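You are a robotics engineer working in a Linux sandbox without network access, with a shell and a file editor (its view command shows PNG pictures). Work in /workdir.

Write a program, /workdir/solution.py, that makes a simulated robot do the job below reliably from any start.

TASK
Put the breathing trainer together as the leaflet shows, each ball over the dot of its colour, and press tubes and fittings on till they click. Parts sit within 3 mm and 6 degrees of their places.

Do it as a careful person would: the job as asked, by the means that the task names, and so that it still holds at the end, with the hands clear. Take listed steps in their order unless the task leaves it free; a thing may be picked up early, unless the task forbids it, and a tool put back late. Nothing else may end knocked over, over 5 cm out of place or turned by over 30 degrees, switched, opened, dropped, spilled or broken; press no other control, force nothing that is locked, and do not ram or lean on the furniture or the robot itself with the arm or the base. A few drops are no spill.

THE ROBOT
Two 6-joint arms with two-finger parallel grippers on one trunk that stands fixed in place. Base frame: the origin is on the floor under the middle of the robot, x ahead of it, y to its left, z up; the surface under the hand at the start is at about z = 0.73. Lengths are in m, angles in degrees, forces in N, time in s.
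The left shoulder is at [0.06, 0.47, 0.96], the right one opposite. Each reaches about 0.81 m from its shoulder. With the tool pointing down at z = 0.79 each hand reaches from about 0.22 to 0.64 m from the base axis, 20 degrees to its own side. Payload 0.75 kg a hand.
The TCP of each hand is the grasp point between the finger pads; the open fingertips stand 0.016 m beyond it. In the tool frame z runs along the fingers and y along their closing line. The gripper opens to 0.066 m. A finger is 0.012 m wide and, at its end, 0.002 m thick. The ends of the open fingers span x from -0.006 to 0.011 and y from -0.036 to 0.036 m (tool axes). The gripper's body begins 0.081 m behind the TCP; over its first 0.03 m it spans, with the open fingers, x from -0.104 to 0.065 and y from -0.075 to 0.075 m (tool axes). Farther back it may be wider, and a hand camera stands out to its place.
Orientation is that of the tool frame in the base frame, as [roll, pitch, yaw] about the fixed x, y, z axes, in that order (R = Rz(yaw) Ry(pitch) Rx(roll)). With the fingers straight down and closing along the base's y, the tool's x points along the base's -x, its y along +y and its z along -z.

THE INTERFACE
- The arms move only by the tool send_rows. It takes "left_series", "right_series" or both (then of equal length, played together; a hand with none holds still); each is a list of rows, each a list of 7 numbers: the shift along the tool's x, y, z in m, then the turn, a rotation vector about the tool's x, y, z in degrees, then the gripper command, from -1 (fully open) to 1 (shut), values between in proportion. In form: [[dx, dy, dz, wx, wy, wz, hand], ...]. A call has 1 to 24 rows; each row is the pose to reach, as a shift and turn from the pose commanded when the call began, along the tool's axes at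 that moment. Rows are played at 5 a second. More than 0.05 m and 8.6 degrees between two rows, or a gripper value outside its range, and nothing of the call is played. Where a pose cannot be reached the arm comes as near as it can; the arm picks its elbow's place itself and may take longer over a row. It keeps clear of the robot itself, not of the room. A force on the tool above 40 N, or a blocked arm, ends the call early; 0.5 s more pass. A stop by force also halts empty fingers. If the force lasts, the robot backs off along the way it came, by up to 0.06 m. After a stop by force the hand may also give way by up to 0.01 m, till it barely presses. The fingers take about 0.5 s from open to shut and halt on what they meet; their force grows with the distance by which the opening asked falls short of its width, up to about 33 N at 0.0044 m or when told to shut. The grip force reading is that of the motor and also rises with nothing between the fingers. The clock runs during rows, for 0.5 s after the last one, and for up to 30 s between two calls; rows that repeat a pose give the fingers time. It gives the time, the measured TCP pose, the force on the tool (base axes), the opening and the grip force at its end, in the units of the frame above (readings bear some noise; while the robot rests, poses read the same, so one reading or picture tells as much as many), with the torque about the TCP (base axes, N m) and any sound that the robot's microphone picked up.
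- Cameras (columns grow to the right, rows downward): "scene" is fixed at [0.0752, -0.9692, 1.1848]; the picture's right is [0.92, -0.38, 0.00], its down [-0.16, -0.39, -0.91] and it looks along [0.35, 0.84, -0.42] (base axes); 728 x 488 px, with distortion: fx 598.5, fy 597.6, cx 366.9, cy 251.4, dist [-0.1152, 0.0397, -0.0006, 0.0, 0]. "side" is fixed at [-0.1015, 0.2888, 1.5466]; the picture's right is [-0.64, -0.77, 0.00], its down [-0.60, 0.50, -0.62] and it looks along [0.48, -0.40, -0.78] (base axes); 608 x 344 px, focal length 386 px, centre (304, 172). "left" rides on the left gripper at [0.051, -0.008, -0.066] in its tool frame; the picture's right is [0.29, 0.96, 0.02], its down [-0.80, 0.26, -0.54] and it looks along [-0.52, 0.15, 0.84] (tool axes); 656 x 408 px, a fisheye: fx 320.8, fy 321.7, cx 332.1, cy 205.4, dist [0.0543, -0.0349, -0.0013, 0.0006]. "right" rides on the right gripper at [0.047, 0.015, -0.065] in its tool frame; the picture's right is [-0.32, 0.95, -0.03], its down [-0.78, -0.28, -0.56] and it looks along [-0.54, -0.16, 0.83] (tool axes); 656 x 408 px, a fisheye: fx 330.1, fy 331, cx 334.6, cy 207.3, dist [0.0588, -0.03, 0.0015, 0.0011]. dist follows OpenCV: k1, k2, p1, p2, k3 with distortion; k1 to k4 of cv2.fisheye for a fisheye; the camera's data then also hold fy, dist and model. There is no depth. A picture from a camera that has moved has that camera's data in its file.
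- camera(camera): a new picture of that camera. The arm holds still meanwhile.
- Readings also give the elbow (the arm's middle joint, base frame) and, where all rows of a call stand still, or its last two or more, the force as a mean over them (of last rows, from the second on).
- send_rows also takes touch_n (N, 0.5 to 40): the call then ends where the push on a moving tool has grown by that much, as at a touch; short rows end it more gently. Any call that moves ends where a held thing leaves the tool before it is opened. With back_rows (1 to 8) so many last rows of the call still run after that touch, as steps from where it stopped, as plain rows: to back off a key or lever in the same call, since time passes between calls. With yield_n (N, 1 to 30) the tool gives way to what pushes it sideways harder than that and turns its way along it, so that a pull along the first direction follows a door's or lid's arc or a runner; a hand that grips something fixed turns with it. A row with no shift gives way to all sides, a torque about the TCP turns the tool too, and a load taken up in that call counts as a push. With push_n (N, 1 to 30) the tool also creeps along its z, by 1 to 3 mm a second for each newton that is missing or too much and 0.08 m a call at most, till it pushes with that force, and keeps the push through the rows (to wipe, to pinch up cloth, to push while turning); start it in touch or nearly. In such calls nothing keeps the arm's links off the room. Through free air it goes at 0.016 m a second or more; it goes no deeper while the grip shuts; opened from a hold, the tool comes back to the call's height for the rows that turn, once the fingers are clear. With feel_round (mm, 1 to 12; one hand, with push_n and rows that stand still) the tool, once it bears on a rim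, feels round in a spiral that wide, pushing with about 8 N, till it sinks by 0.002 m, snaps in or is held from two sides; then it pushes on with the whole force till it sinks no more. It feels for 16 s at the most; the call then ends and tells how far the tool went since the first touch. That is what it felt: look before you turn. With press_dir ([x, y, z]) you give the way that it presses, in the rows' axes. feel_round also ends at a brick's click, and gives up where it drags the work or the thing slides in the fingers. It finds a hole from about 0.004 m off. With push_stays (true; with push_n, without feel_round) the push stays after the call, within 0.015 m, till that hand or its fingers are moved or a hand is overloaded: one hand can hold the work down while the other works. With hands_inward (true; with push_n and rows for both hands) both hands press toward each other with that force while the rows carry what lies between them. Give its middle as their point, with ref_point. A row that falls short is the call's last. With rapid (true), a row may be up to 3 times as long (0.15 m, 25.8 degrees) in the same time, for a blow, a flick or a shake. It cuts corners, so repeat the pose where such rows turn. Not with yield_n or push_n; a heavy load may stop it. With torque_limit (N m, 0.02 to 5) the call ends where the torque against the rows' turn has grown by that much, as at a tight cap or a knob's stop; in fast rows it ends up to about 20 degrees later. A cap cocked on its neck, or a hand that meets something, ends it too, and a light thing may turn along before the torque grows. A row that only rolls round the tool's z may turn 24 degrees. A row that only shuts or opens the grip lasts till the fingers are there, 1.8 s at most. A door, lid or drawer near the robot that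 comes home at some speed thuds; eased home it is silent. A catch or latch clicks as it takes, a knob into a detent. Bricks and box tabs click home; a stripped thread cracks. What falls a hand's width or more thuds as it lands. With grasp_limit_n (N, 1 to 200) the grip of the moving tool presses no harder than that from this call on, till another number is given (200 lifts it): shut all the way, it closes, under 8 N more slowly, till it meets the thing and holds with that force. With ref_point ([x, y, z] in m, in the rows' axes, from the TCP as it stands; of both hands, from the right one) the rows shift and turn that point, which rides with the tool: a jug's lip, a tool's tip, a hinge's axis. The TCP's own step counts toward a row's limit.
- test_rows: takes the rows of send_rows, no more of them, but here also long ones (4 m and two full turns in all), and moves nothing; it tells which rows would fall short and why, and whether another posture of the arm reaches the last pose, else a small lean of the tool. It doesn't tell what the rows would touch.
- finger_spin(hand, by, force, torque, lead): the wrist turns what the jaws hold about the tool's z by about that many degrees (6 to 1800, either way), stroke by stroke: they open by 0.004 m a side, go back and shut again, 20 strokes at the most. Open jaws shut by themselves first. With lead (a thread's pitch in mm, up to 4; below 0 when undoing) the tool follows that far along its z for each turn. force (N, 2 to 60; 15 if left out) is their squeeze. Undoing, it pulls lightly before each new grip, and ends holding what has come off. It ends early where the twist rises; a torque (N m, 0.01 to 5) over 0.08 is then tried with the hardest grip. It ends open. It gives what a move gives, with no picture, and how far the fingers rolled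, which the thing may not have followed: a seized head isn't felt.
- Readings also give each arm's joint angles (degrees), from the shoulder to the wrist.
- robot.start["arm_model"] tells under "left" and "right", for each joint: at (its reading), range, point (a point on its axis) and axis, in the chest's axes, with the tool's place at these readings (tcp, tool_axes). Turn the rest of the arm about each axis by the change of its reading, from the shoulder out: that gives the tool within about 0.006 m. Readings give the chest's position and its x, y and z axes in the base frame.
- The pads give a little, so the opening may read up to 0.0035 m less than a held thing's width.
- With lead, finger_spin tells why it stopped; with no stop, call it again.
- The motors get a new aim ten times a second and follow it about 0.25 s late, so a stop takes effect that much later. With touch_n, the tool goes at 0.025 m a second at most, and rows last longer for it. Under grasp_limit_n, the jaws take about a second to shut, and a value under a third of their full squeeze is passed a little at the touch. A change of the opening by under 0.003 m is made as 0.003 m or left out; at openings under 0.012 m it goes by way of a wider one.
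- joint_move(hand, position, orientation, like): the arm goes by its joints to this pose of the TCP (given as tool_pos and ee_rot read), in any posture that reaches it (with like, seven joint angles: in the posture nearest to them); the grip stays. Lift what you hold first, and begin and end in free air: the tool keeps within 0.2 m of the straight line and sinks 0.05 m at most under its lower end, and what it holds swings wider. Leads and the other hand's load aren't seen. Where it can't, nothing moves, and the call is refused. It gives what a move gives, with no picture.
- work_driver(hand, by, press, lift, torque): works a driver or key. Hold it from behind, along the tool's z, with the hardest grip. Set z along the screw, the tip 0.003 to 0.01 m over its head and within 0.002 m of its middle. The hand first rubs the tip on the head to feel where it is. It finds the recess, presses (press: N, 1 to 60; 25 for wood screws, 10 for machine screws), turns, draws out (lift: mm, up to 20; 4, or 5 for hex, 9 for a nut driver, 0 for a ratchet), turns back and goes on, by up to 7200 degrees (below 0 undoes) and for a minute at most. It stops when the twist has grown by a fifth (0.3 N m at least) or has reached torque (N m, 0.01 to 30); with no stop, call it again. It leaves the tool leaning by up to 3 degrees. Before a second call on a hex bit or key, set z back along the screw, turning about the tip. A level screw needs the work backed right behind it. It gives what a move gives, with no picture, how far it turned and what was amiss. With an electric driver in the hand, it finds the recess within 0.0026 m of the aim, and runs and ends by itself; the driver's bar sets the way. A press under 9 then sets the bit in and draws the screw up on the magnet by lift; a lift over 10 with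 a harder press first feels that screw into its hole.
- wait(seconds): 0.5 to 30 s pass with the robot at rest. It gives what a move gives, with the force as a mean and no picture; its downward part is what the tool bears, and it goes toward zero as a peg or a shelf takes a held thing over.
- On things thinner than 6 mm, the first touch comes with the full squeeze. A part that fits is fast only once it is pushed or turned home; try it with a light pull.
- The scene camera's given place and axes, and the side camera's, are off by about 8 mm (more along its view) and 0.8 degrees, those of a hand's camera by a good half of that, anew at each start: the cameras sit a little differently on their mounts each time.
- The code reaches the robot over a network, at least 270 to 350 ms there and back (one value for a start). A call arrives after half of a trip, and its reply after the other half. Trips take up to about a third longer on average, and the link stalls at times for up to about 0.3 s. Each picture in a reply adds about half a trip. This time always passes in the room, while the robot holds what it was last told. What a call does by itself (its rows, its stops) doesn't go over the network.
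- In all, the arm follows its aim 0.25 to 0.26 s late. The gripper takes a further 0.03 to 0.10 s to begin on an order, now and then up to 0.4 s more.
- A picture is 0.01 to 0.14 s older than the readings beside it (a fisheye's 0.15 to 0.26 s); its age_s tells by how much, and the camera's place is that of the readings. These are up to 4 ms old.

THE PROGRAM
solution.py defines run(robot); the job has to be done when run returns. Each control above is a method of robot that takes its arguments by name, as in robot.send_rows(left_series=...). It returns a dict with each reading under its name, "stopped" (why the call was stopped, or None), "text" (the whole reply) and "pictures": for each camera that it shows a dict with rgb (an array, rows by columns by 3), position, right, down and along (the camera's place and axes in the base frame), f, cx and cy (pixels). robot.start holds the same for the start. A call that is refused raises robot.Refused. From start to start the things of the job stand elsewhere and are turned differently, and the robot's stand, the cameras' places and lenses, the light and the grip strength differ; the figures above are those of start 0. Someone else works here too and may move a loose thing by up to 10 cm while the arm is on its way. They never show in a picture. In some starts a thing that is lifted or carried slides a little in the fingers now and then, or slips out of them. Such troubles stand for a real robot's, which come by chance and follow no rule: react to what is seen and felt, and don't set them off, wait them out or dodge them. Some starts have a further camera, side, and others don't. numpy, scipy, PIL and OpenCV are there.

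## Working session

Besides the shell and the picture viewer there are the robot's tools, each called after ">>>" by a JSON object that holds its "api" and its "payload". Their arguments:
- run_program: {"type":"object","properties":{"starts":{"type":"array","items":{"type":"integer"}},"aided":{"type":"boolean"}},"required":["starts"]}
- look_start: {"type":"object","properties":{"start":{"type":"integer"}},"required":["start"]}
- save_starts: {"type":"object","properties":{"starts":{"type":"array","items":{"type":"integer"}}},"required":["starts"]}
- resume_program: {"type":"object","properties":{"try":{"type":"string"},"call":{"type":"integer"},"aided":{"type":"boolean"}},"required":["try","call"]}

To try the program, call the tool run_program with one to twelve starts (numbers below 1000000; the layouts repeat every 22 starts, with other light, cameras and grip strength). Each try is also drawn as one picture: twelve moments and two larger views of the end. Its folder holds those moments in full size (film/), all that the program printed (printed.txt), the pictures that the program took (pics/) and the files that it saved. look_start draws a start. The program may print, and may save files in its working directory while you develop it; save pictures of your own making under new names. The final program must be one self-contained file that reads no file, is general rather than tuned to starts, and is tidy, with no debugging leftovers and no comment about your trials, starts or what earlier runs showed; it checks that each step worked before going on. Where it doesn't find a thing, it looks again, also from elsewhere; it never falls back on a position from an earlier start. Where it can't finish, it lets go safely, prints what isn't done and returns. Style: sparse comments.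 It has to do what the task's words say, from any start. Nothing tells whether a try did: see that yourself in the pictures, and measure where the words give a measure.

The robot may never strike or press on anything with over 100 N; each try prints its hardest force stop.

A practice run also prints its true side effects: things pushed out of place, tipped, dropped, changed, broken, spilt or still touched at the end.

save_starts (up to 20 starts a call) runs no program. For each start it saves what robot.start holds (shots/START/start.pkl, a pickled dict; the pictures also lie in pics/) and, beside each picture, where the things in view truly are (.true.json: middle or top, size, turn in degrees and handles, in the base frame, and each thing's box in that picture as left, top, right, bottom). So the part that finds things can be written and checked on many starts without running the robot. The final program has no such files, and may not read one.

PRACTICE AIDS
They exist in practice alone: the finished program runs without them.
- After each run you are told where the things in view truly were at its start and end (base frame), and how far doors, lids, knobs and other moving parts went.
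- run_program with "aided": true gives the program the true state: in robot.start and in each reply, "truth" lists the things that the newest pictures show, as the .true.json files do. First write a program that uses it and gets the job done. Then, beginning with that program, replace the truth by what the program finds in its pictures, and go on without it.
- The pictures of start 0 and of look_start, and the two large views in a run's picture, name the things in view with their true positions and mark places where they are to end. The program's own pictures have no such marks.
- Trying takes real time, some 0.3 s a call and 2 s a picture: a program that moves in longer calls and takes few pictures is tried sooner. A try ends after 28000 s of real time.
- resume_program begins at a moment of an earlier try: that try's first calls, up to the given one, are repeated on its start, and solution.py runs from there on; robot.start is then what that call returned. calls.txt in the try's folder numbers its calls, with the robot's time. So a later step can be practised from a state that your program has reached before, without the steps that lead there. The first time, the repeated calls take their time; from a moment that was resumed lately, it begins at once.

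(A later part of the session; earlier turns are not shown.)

View /workdir/tmp/a.png

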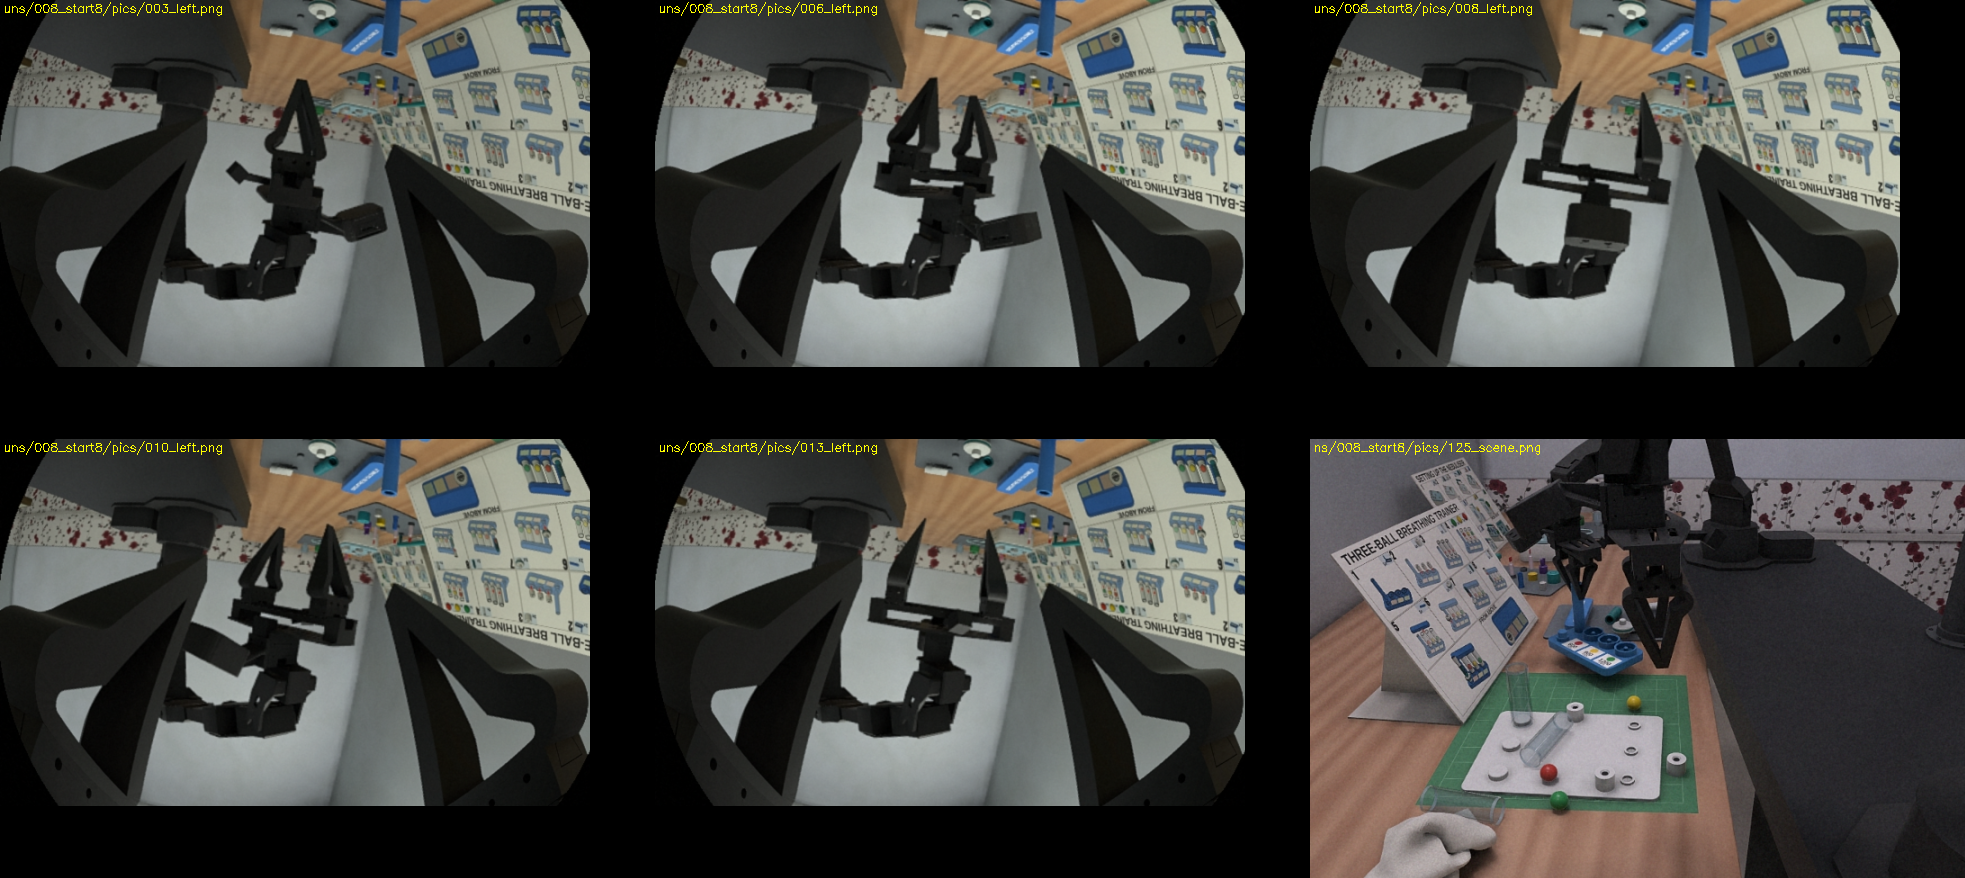

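View /workdir/tmp/b.png

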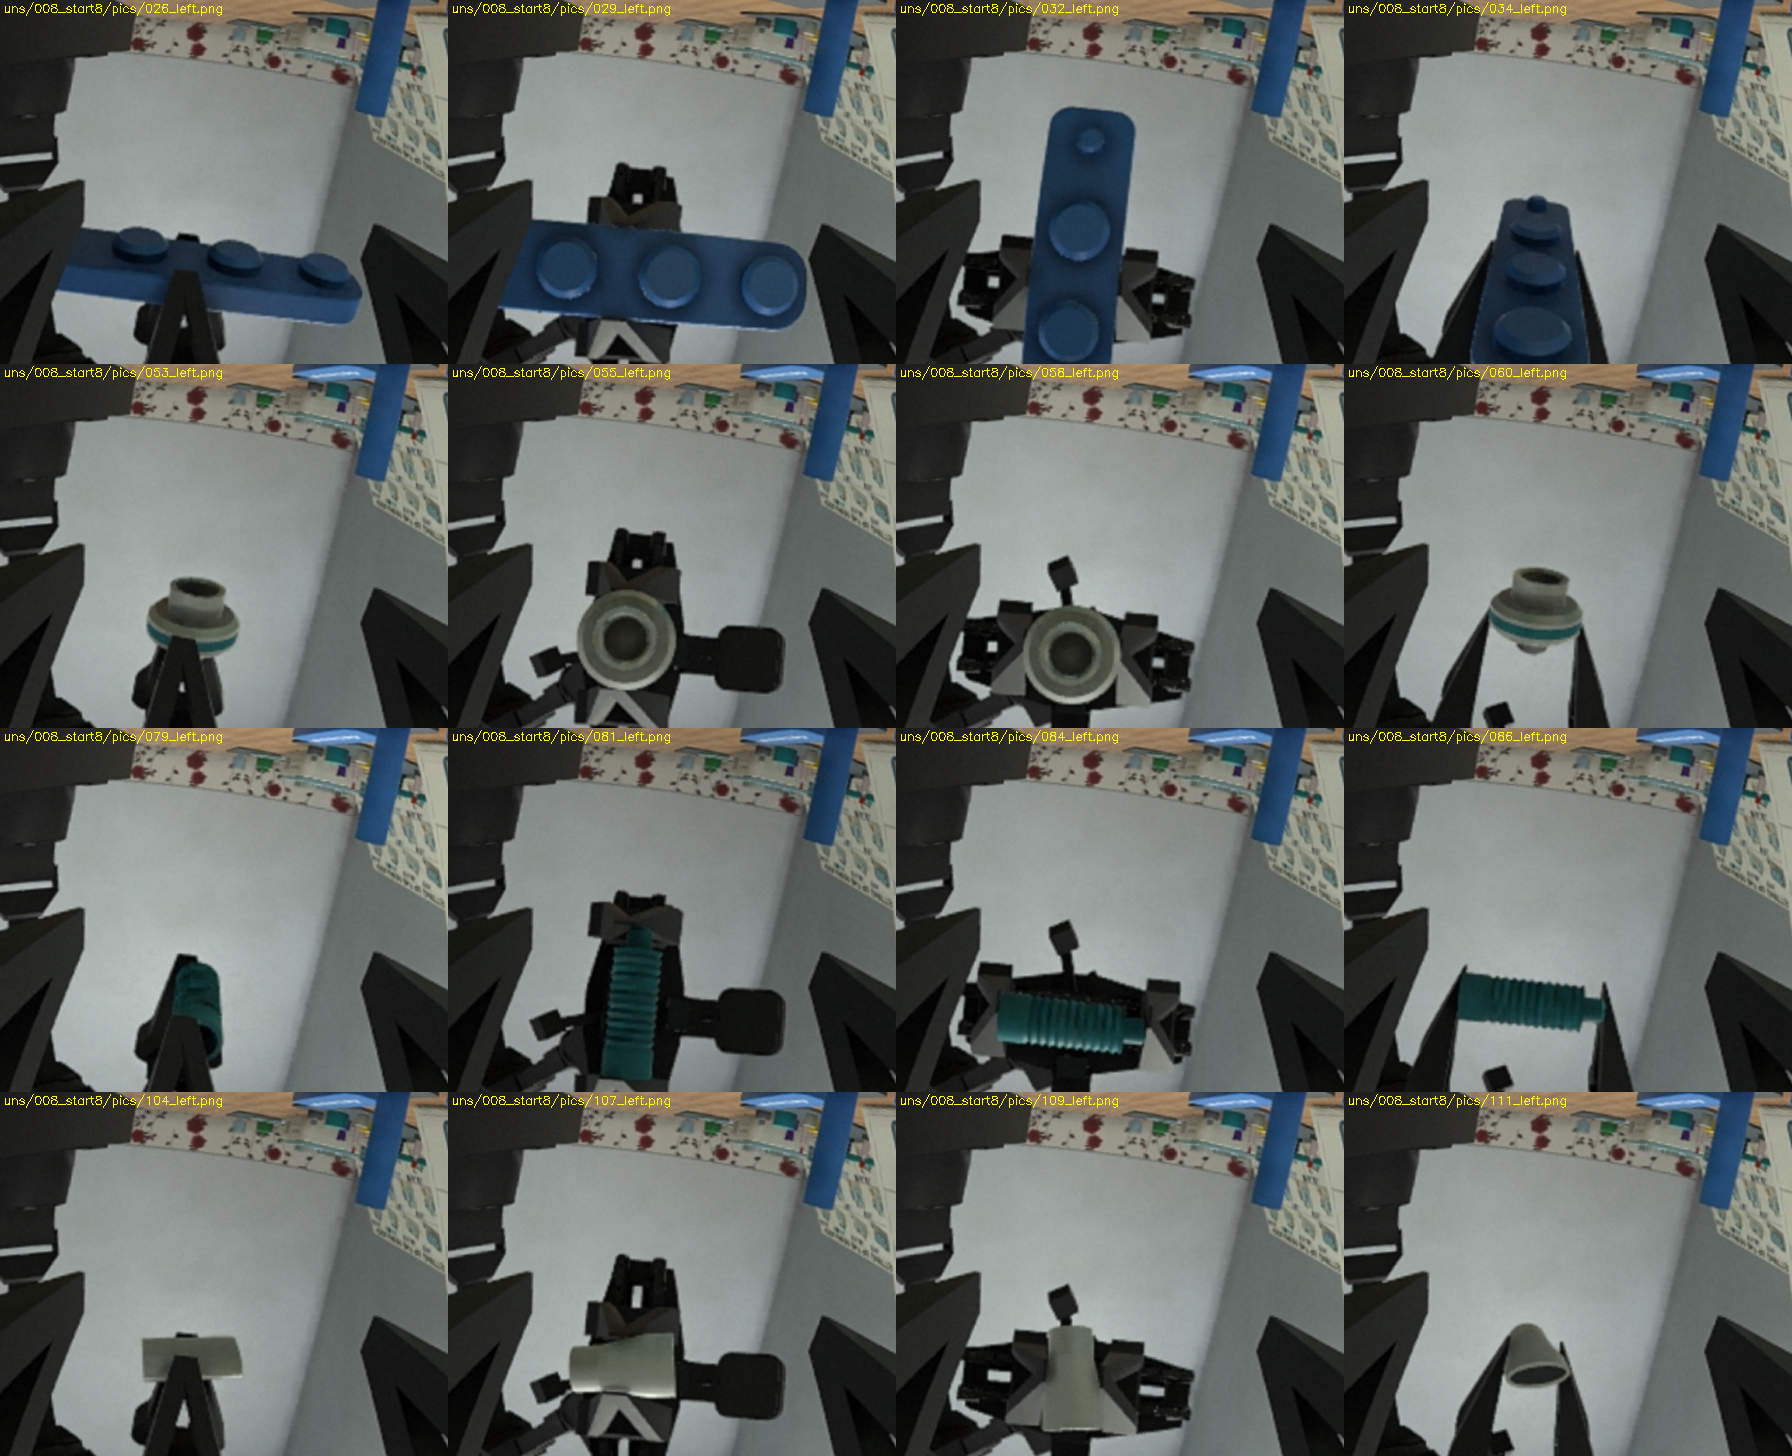

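```bash
cd /workdir && ls -la . dev tmp runs && cat dev/kin0.py dev/h.py
```

```text
.:
total 48
drwxr-xr-x  9 agent agent 4096 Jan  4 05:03 .
drwxr-xr-x 22 root  root  4096 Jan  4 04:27 ..
drwxr-xr-x  2 agent agent 4096 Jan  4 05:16 __pycache__
drwxr-xr-x  2 agent agent 4096 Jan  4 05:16 dev
drwxr-xr-x  2 agent agent 4096 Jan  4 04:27 pics
drwxr-xr-x  9 agent agent 4096 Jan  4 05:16 runs
drwxr-xr-x 28 agent agent 4096 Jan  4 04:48 shots
-rw-r--r--  1 agent agent 5813 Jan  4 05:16 solution.py
drwxr-xr-x  3 agent agent 4096 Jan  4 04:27 start0
drwxr-xr-x  2 agent agent 4096 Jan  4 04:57 tmp

dev:
total 140
drwxr-xr-x 2 agent agent  4096 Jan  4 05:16 .
drwxr-xr-x 9 agent agent  4096 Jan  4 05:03 ..
-rw-r--r-- 1 agent agent  2325 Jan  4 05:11 b1.py
-rw-r--r-- 1 agent agent  7369 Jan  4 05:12 b2.py
-rw-r--r-- 1 agent agent   731 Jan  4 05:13 base_m.pkl
-rw-r--r-- 1 agent agent 75226 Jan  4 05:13 e1.pkl
-rw-r--r-- 1 agent agent   732 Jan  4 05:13 e1.py
-rw-r--r-- 1 agent agent   423 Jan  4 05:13 e2.py
-rw-r--r-- 1 agent agent  1768 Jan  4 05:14 e3.py
-rw-r--r-- 1 agent agent  2534 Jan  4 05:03 h.py
-rw-r--r-- 1 agent agent  1268 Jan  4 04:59 kin0.py
-rw-r--r-- 1 agent agent  1540 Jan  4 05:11 v0.py
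-rw-r--r-- 1 agent agent  3432 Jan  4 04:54 x0.py
-rw-r--r-- 1 agent agent  1749 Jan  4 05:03 x1.py
-rw-r--r-- 1 agent agent  1346 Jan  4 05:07 x2.py
-rw-r--r-- 1 agent agent  2011 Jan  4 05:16 x3.py

runs:
total 36
drwxr-xr-x 9 agent agent 4096 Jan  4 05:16 .
drwxr-xr-x 9 agent agent 4096 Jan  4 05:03 ..
drwxr-xr-x 4 agent agent 4096 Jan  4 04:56 003_start0
drwxr-xr-x 4 agent agent 4096 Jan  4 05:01 004_start0
drwxr-xr-x 4 agent agent 4096 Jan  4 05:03 005_start0
drwxr-xr-x 4 agent agent 4096 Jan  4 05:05 006_start0
drwxr-xr-x 4 agent agent 4096 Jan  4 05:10 007_start3
drwxr-xr-x 4 agent agent 4096 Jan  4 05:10 007_start8
drwxr-xr-x 4 agent agent 4096 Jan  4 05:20 008_start8

tmp:
total 8752
drwxr-xr-x 2 agent agent    4096 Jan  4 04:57 .
drwxr-xr-x 9 agent agent    4096 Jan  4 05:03 ..
-rw-r--r-- 1 agent agent 1987665 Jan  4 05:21 a.png
-rw-r--r-- 1 agent agent 3316649 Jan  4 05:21 b.png
-rw-r--r-- 1 agent agent 3600717 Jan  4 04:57 c.png
-rw-r--r-- 1 agent agent     721 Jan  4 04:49 m.py
-rw-r--r-- 1 agent agent     552 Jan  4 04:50 tab.py
-rw-r--r-- 1 agent agent   30373 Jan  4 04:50 tab.txt
import numpy as np, pickle
from scipy.spatial.transform import Rotation as Rot
J=[0,1,3,4,5,6]
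def pose(r,h):
    T=np.eye(4); T[:3,:3]=Rot.from_euler('xyz',r[h+'_ee_rot'],degrees=True).as_matrix(); T[:3,3]=r[h+'_tool_pos']; return T
class Kin:
    def __init__(s,start,h):
        m=start['arm_model'][h]; c=np.array(start['chest position'])
        s.q0=np.radians(m['at'])[J]; s.p=np.array(m['point'])[J]+c; s.a=np.array(m['axis'])[J]; s.a/=np.linalg.norm(s.a,axis=1)[:,None]
        s.T=np.eye(4); s.T[:3,:3]=Rot.from_matrix(np.array(m['tool_axes']).T).as_matrix(); s.T[:3,3]=np.array(m['tcp'])+c
    def fk(s,q,jac=False):
        T=np.eye(4); P=[];A=[]
        for i in range(6):
            P.append(T[:3,:3]@s.p[i]+T[:3,3]);A.append(T[:3,:3]@s.a[i])
            R=Rot.from_rotvec(s.a[i]*(q[i]-s.q0[i])).as_matrix(); E=np.eye(4);E[:3,:3]=R;E[:3,3]=s.p[i]-R@s.p[i]; T=T@E
        T=T@s.T
        if jac: return T,np.vstack([np.cross(A,T[:3,3]-np.array(P)).T,np.array(A).T])
        return T
    def ik(s,G,q):
        q=np.array(q)
        for _ in range(20):
            T,Jm=s.fk(q,True); e=np.r_[G[:3,3]-T[:3,3],Rot.from_matrix(G[:3,:3]@T[:3,:3].T).as_rotvec()]
            q=q+np.linalg.solve(Jm,e)
            if np.abs(e).max()<1e-7:break
        return q
import numpy as np, pickle, time
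from scipy.spatial.transform import Rotation as Rot
np.set_printoptions(precision=2,suppress=True,linewidth=200)
LOG=[]
def down(yaw=0,pitch=0):
    return Rot.from_euler('z',yaw,degrees=True).as_matrix()@Rot.from_euler('y',pitch,degrees=True).as_matrix()@np.diag([-1.,1,-1])
def TT(p,R):
    T=np.eye(4);T[:3,:3]=R;T[:3,3]=p;return T
class Arm:
    def __init__(s,robot,h):
        s.r=robot;s.h=h;s.k=Kin(robot.start,h);s.last=robot.start;s.g=-1;s.cmd=pose(robot.start,h)
    def q(s):
        return s.k.ik(pose(s.last,s.h),np.radians(s.last[s.h+'_joint angles'])[J])
    def qc(s): return s.k.ik(s.cmd,s.q())
    def log(s,n,kw,r):
        if 't' in r: s.last=r
        LOG.append(dict(n=n,h=s.h,kw=kw,r=dict(r),cmd=s.cmd.copy(),q=s.q(),qc=s.qc(),T=pose(s.last,s.h)))
    def sync(s,T):
        try: return s.sync1(T)
        except s.r.Refused as e:
            print('refused',e); s.go(T)
            try: return s.sync1(T)
            except s.r.Refused as e: print('refused again',e)
    def sync1(s,T):
        r=s.r.joint_move(hand=s.h,position=list(T[:3,3]),orientation=list(Rot.from_matrix(T[:3,:3]).as_euler('xyz',degrees=True)))
        s.cmd=T.copy(); s.log('jm',{},r); return r
    def send(s,Ts,tag='',**kw):
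        C=np.linalg.inv(s.cmd); rows=[]
        for T in Ts:
            D=C@T; rows.append([float(x) for x in list(D[:3,3])+list(Rot.from_matrix(D[:3,:3]).as_rotvec(degrees=True))+[s.g]])
        r=s.r.send_rows(**{s.h+'_series':rows},**kw); s.cmd=Ts[-1].copy(); s.log(tag,dict(rows=rows,**kw),r); return r
    def sendq(s,qs,tag='',**kw): return s.send([s.k.fk(q) for q in qs],tag,**kw)
    def go(s,G,step=0.03,hold=0,tag='',**kw):
        T=s.cmd; d=G[:3,3]-T[:3,3]; w=Rot.from_matrix(T[:3,:3].T@G[:3,:3]).as_rotvec()
        n=int(max(1,np.ceil(np.linalg.norm(d)/step),np.ceil(np.degrees(np.linalg.norm(w))/8)))
        Ts=[TT(T[:3,3]+d*k/n,T[:3,:3]@Rot.from_rotvec(w*k/n).as_matrix()) for k in list(range(1,n+1))+[n]*hold]
        while Ts: r=s.send(Ts[:24],tag,**kw); Ts=Ts[24:]
        return r
    def cam(s,c=None):
        r=s.r.camera(camera=c or s.h); s.log('cam',dict(c=c or s.h),r); return r
    def show(s,tag=''):
        r=s.last; print(tag,'t',r['t'],'p',np.array(r[s.h+'_tool_pos'])*1000,'dq',np.degrees(s.q()-s.qc()),'F',r[s.h+'_ft_force'],r[s.h+'_wrist_torque'],r['stopped'])
def txt(r): print(' | '.join(l for l in r['text'].split('\n') if not any(w in l for w in ('right_','chest','elbow','joint'))))
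def dump(): pickle.dump(LOG,open('log.pkl','wb'))
```

```bash
cd /workdir && cat dev/v0.py dev/b2.py && cat tmp/m.py
```

```text
import numpy as np, cv2, pickle, json
from scipy.spatial.transform import Rotation as Rot
from scipy.optimize import least_squares
np.set_printoptions(precision=2,suppress=True,linewidth=200)
def TT(p,R):
    T=np.eye(4);T[:3,:3]=R;T[:3,3]=p;return T
def ex(x): return TT(x[:3],Rot.from_rotvec(x[3:6]).as_matrix())
def lg(T): return np.r_[T[:3,3],Rot.from_matrix(T[:3,:3]).as_rotvec()]
def ap(T,P): return P@T[:3,:3].T+T[:3,3]
inv=np.linalg.inv
class View:
    def __init__(s,p):
        s.rgb=p['rgb']; s.f=np.array([p['f'],p.get('fy',p['f'])]); s.c=np.array([p['cx'],p['cy']]); s.k=np.array(p.get('dist',[0]*5),float); s.fish=p.get('model')=='fisheye'
        s.T=TT(p['position'],Rot.from_matrix(np.array([p['right'],p['down'],p['along']]).T).as_matrix())
    def proj(s,P):
        x,y,z=P[...,0],P[...,1],P[...,2]; r=np.hypot(x,y)+1e-12
        if s.fish:
            t=np.arctan2(r,z); t2=t*t; k=s.k; g=t*(1+t2*(k[0]+t2*(k[1]+t2*(k[2]+t2*k[3]))))/r
        else:
            t2=(r/z)**2; g=(1+t2*(s.k[0]+t2*s.k[1]))/z
        return np.stack([x*g,y*g],-1)*s.f+s.c
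    def rays(s,uv):
        m=(np.asarray(uv,float)-s.c)/s.f; r=np.hypot(m[...,0],m[...,1])+1e-12; t=r.copy(); k=s.k
        for _ in range(12):
            t2=t*t; t=r/(1+t2*(k[0]+t2*(k[1]+(t2*(k[2]+t2*k[3]) if s.fish else 0))))
        if not s.fish: t=np.arctan(t)
        return np.concatenate([m*(np.sin(t)/r)[...,None],np.cos(t)[...,None]],-1)
def loadv(path):
    p=json.load(open(path+'.json')); p['rgb']=cv2.imread(path+'.png')[...,::-1].copy(); return View(p)
from v0 import *
import sys,glob
names='L W rc t x1 dx yc Ro Ri zc rp zp px pz pR pr sx sy sz sr sz1 sR lw l0 l1 yd rd'.split()
M0=dict(zip(names,[168,91,12,15,17.2,43,19.5,19.7,16.6,26,3.5,26,-64,110,9.5,6,-57,-26.5,35,8,22,11,18.8,-6.5,-40.7,-16,7.3]))
def circ(x,y,z,r,n,sg=1):
    a=np.arange(n)*2*np.pi/n; o=np.stack([np.cos(a),np.sin(a),0*a],1)
    return np.array([x,y,z])+r*o, np.stack([-o[:,1],o[:,0],0*a],1), sg*o
def seg(a,b,o,n):
    a=np.array(a,float);b=np.array(b,float); u=((np.arange(n)+1)/(n+1))[:,None]
    return a+(b-a)*u, np.tile((b-a)/np.linalg.norm(b-a),(n,1)), np.tile(np.array(o,float),(n,1))
def model(m,C):
    g=type('M',(),m); E=[]
    def add(c,f,vis=None,own=-1): E.append((*c,[f]*len(c[0]),np.ones(len(c[0]),bool) if vis is None else vis,[own]*len(c[0])))
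    for i in range(3):
        x=g.x1+(i-1)*g.dx
        add(circ(x,g.yd,g.t,g.rd,12),'dot')
        for sg,y in((1,g.l0),(-1,g.l1)): add(seg((x-g.lw,y,g.t),(x+g.lw,y,g.t),(0,sg,0),8),'white')
        for sg in(1,-1): add(seg((x+sg*g.lw,g.l0,g.t),(x+sg*g.lw,g.l1,g.t),(sg,0,0),7),'white')
        for r,sg in((g.Ro,1),(g.Ri,-1)):
            c=circ(x,g.yc,g.zc,r,24,sg); d=C-c[0]; d/=np.linalg.norm(d,axis=1)[:,None]
            add(c,'lum',(c[2]*d).sum(1)>0.1,i)
        c=circ(x,g.yc,g.zp,g.rp,8); d=C-c[0]; d/=np.linalg.norm(d,axis=1)[:,None]; add(c,'lum',(c[2]*d).sum(1)>0.1,i)
    c=circ(g.px,g.yc,g.pz,g.pr,12,-1); add(c,'lum',None,3)
    c=circ(g.px,g.yc,g.pz,g.pR,16); add(c,'blue',(c[2]*(C-c[0])).sum(1)<0,3)
    for z,r,k in((g.sz,g.sr,4),(g.sz1,g.sR,5)):
        c=circ(g.sx,g.sy,z,r,16); d=C-c[0]; d/=np.linalg.norm(d,axis=1)[:,None]; add(c,'lum',(c[2]*d).sum(1)>0.1,k)
    d=C[:2]-[g.px,g.yc]; a0=np.arctan2(d[1],d[0]); da=np.arccos(min(1,g.pR/np.hypot(*d)))
    for a in(a0+da,a0-da):
        o=np.array([np.cos(a),np.sin(a),0]); p=np.array([g.px,g.yc,0])+g.pR*o; add(seg(p+[0,0,30],p+[0,0,g.pz],o,12),'blue',None,3)
    out=[]
    for sg in(1,-1):
        out.append(seg((-g.L/2+g.rc,sg*g.W/2,0),(g.L/2-g.rc,sg*g.W/2,0),(0,sg,0),20)); out.append(seg((sg*g.L/2,-g.W/2+g.rc,0),(sg*g.L/2,g.W/2-g.rc,0),(sg,0,0),10))
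        for s2 in(1,-1):
            c=circ(sg*(g.L/2-g.rc),s2*(g.W/2-g.rc),0,g.rc,16); k=(c[2][:,0]*sg>.1)&(c[2][:,1]*s2>.1); out.append([a[k] for a in c])
    for c in out:
        add(c,'blue',(c[2]*(C-c[0])).sum(1)>0); c=(c[0]+[0,0,g.t],c[1],c[2]); add(c,'blue',(c[2]*(C-c[0])).sum(1)<0)
    P,Tn,O,F,V,own=[np.concatenate([e[k] for e in E]) for k in range(6)]
    cyl=[(g.x1+(i-1)*g.dx,g.yc,g.zc,g.Ro) for i in range(3)]+[(g.px,g.yc,g.pz,g.pR),(g.sx,g.sy,g.sz,g.sr),(g.sx,g.sy,g.sz1,g.sR)]
    D=C-P
    for k,(x,y,z,r) in enumerate(cyl):
        u=np.clip((((x,y)-P[:,:2])*D[:,:2]).sum(1)/(D[:,:2]**2).sum(1),0,np.maximum(0,(z-P[:,2])/D[:,2]))
        V&=~((np.hypot(*(P[:,:2]+u[:,None]*D[:,:2]-(x,y)).T)<r+1.0)&(own!=k)&(P[:,2]<z-.5))
    return P/1000,Tn,O,F,V
def feats(v):
    I=cv2.GaussianBlur(v.rgb.astype('f'),(0,0),0.7); R,G,B=I[...,0],I[...,1],I[...,2]; S=R+G+B+20
    v.I=I; v.F={'lum':np.log(S)/0.15,'blue':(B-np.maximum(R,G*.9))/S/0.08,'white':np.log(R+10)/0.5,'dot':-np.log(B+10)/0.5}
    v.dark=cv2.dilate(cv2.morphologyEx((I.max(2)<48).astype('u1'),cv2.MORPH_OPEN,np.ones((5,5))),np.ones((7,7)))
def measure(v,T,P,Tn,O,F,R):
    uv=v.proj(ap(T,P)); t=v.proj(ap(T,P+Tn*1e-4))-uv; o=v.proj(ap(T,P+O*1e-4))-uv
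    n=np.stack([t[:,1],-t[:,0]],1); n/=np.linalg.norm(n,axis=1)[:,None]; n*=np.sign((n*o).sum(1))[:,None]
    s=np.arange(-R-2,R+2.01,.5); X=(uv[:,None]+s[None,:,None]*n[:,None]).astype('f')
    I=cv2.remap(v.I,X[...,0],X[...,1],cv2.INTER_LINEAR); mag=np.linalg.norm(I[:,2:]-I[:,:-2],axis=2)[:,2:-2]
    st=np.zeros_like(mag)
    for f in set(F):
        k=F==f; p=cv2.remap(v.F[f],X[k,:,0],X[k,:,1],cv2.INTER_LINEAR); st[k]=p[:,:-6]-p[:,6:]
    s=s[3:-3]; ok=cv2.remap(1-v.dark,X[...,0],X[...,1],cv2.INTER_NEAREST)[:,3:-3]
    pk=(mag[:,1:-1]>=mag[:,2:])&(mag[:,1:-1]>mag[:,:-2])
    sc=pk*np.tanh(np.maximum(st[:,1:-1],0))*np.exp(-.5*(s[1:-1]/R)**2)*ok[:,1:-1]
    j=sc.argmax(1); i=np.arange(len(j)); a,b,c=mag[i,j],mag[i,j+1],mag[i,j+2]
    d=s[j+1]+.25*(a-c)/np.minimum(a-2*b+c,-1e-6)
    w=sc[i,j]; w[w<0.25]=0
    return uv+d[:,None]*n,n,w
def fitpose(v,T,m,Rs=(8,5,3,2,2)):
    for R in Rs:
        P,Tn,O,F,V=model(m,inv(T)[:3,3]*1000); P,Tn,O,F=P[V],Tn[V],O[V],F[V]
        q,n,w=measure(v,T,P,Tn,O,F,R); k=w>0
        s=least_squares(lambda x:((v.proj(ap(T@ex(x),P[k]))-q[k])*n[k]).sum(1)*w[k],np.zeros(6),loss='cauchy',f_scale=R/4,max_nfev=10); T=T@ex(s.x)
    return T,(np.abs(s.fun/w[k])<0.7).sum(),V.sum()
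def dots(v):
    hsv=cv2.cvtColor(v.rgb,cv2.COLOR_RGB2HSV).astype(int); H,S,Vv=hsv[...,0],hsv[...,1],hsv[...,2]; out=[]
    for k in (((H<6)|(H>168))&(S>140)&(Vv>70),(H>15)&(H<32)&(S>150)&(Vv>90),(H>48)&(H<74)&(S>100)&(Vv>50)):
        n,l,st,c=cv2.connectedComponentsWithStats(cv2.morphologyEx(k.astype('u1'),cv2.MORPH_OPEN,np.ones((3,3)))); out.append([c[i] for i in range(1,n) if 25<st[i,4]<2500])
    return out
def init(v,B,m):
    T=inv(v.T)@B; D=np.array([[m['x1']+(i-1)*m['dx'],m['yd'],m['t']] for i in range(3)])/1000; uv=v.proj(ap(T,D)); C=dots(v); best=None
    for i in range(3):
        for c in C[i]:
            o=c-uv[i]
            if np.hypot(*o)>70: continue
            pr=[(j,min(C[j],key=lambda c2:np.hypot(*(c2-uv[j]-o)))) for j in range(3) if C[j]]; pr=[(j,c2) for j,c2 in pr if np.hypot(*(c2-uv[j]-o))<16]
            if len(pr)>1 and(best is None or len(pr)>len(best)): best=pr
    if best is None: return None
    s=least_squares(lambda x:np.r_[np.concatenate([v.proj(ap(ex(x)@T,D[j]))-c for j,c in best]),x*[100,100,100,15,15,15]],np.zeros(6)); return ex(s.x)@T
def draw(v,T,m,k=3):
    im=cv2.resize(v.rgb[...,::-1],None,fx=k,fy=k,interpolation=cv2.INTER_CUBIC); P,_,_,_,V=model(m,inv(T)[:3,3]*1000)
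    for u in v.proj(ap(T,P[V])): cv2.circle(im,tuple(int(round(a)) for a in (u+.5)*k-.5),1,(0,255,255),-1)
    return im
if __name__=='__main__':
    D=[]
    for run,p,yaw in(('003_start0',[0.386,-0.19,0.73],-176),('007_start3',[0.418,-0.069,0.73],171)):
        B=TT(p,Rot.from_euler('z',yaw,degrees=True).as_matrix())
        for f in sorted(glob.glob('../runs/%s/pics/*t.png'%run))[2:]:
            v=loadv(f[:-4]); feats(v); T=init(v,B,M0)
            if T is None: continue
            T,n,N=fitpose(v,T,M0)
            if n>150: D.append([v,T,f])
    print(len(D)); m=dict(M0); free=names[1:]
    for it in range(5):
        H=np.eye(len(free))*.3; g=np.zeros(len(free)); tot=0
        for d in D:
            v=d[0]; T,n,N=fitpose(v,d[1],m,(4,2) if it<3 else (2,)); d[1]=T; tot+=n; C=inv(T)[:3,3]*1000
            P,Tn,O,F,V=model(m,C); q,nn,w=measure(v,T,P[V],Tn[V],O[V],F[V],4 if it<3 else 2)
            f=lambda T,P:((v.proj(ap(T,P[V]))-q)*nn).sum(1); r=f(T,P); w=w**2/(1+(r/(1.5 if it<2 else .6))**2)
            Jp=np.array([(f(T@ex(e*1e-5),P)-r)/1e-5 for e in np.eye(6)]).T; Jm=np.array([(f(T,model({**m,k:m[k]+.01},C)[0])-r)/.01 for k in free]).T
            A=inv(Jp.T@(w[:,None]*Jp)); Jm=Jm-Jp@A@(Jp.T@(w[:,None]*Jm)); H+=Jm.T@(w[:,None]*Jm); g+=Jm.T@(w*r)
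        for k,x in zip(free,np.linalg.solve(H,g)): m[k]-=x
        print(tot)
    print({k:round(float(x),2) for k,x in m.items()}); pickle.dump(m,open('base_m.pkl','wb'))
    cv2.imwrite('../tmp/a.png',np.vstack([draw(d[0],d[1],m,2) for d in D if '017_right' in d[2] or '022_right' in d[2]][:2]))
import cv2, numpy as np, sys
def montage(files, cols, out, scale=1.0, crop=None):
    ims=[]
    for f in files:
        im=cv2.imread(f)
        if im is None: im=np.zeros((100,100,3),np.uint8)
        if crop: im=im[crop[1]:crop[3],crop[0]:crop[2]]
        im=cv2.resize(im,None,fx=scale,fy=scale,interpolation=cv2.INTER_CUBIC if scale>1 else cv2.INTER_AREA)
        cv2.putText(im,f[-32:],(3,12),0,0.4,(0,255,255),1)
        ims.append(im)
    h=max(i.shape[0] for i in ims); w=max(i.shape[1] for i in ims)
    rows=(len(ims)+cols-1)//cols
    M=np.zeros((h*rows,w*cols,3),np.uint8)
    for k,i in enumerate(ims):
        M[(k//cols)*h:(k//cols)*h+i.shape[0],(k%cols)*w:(k%cols)*w+i.shape[1]]=i
    cv2.imwrite(out,M)
```

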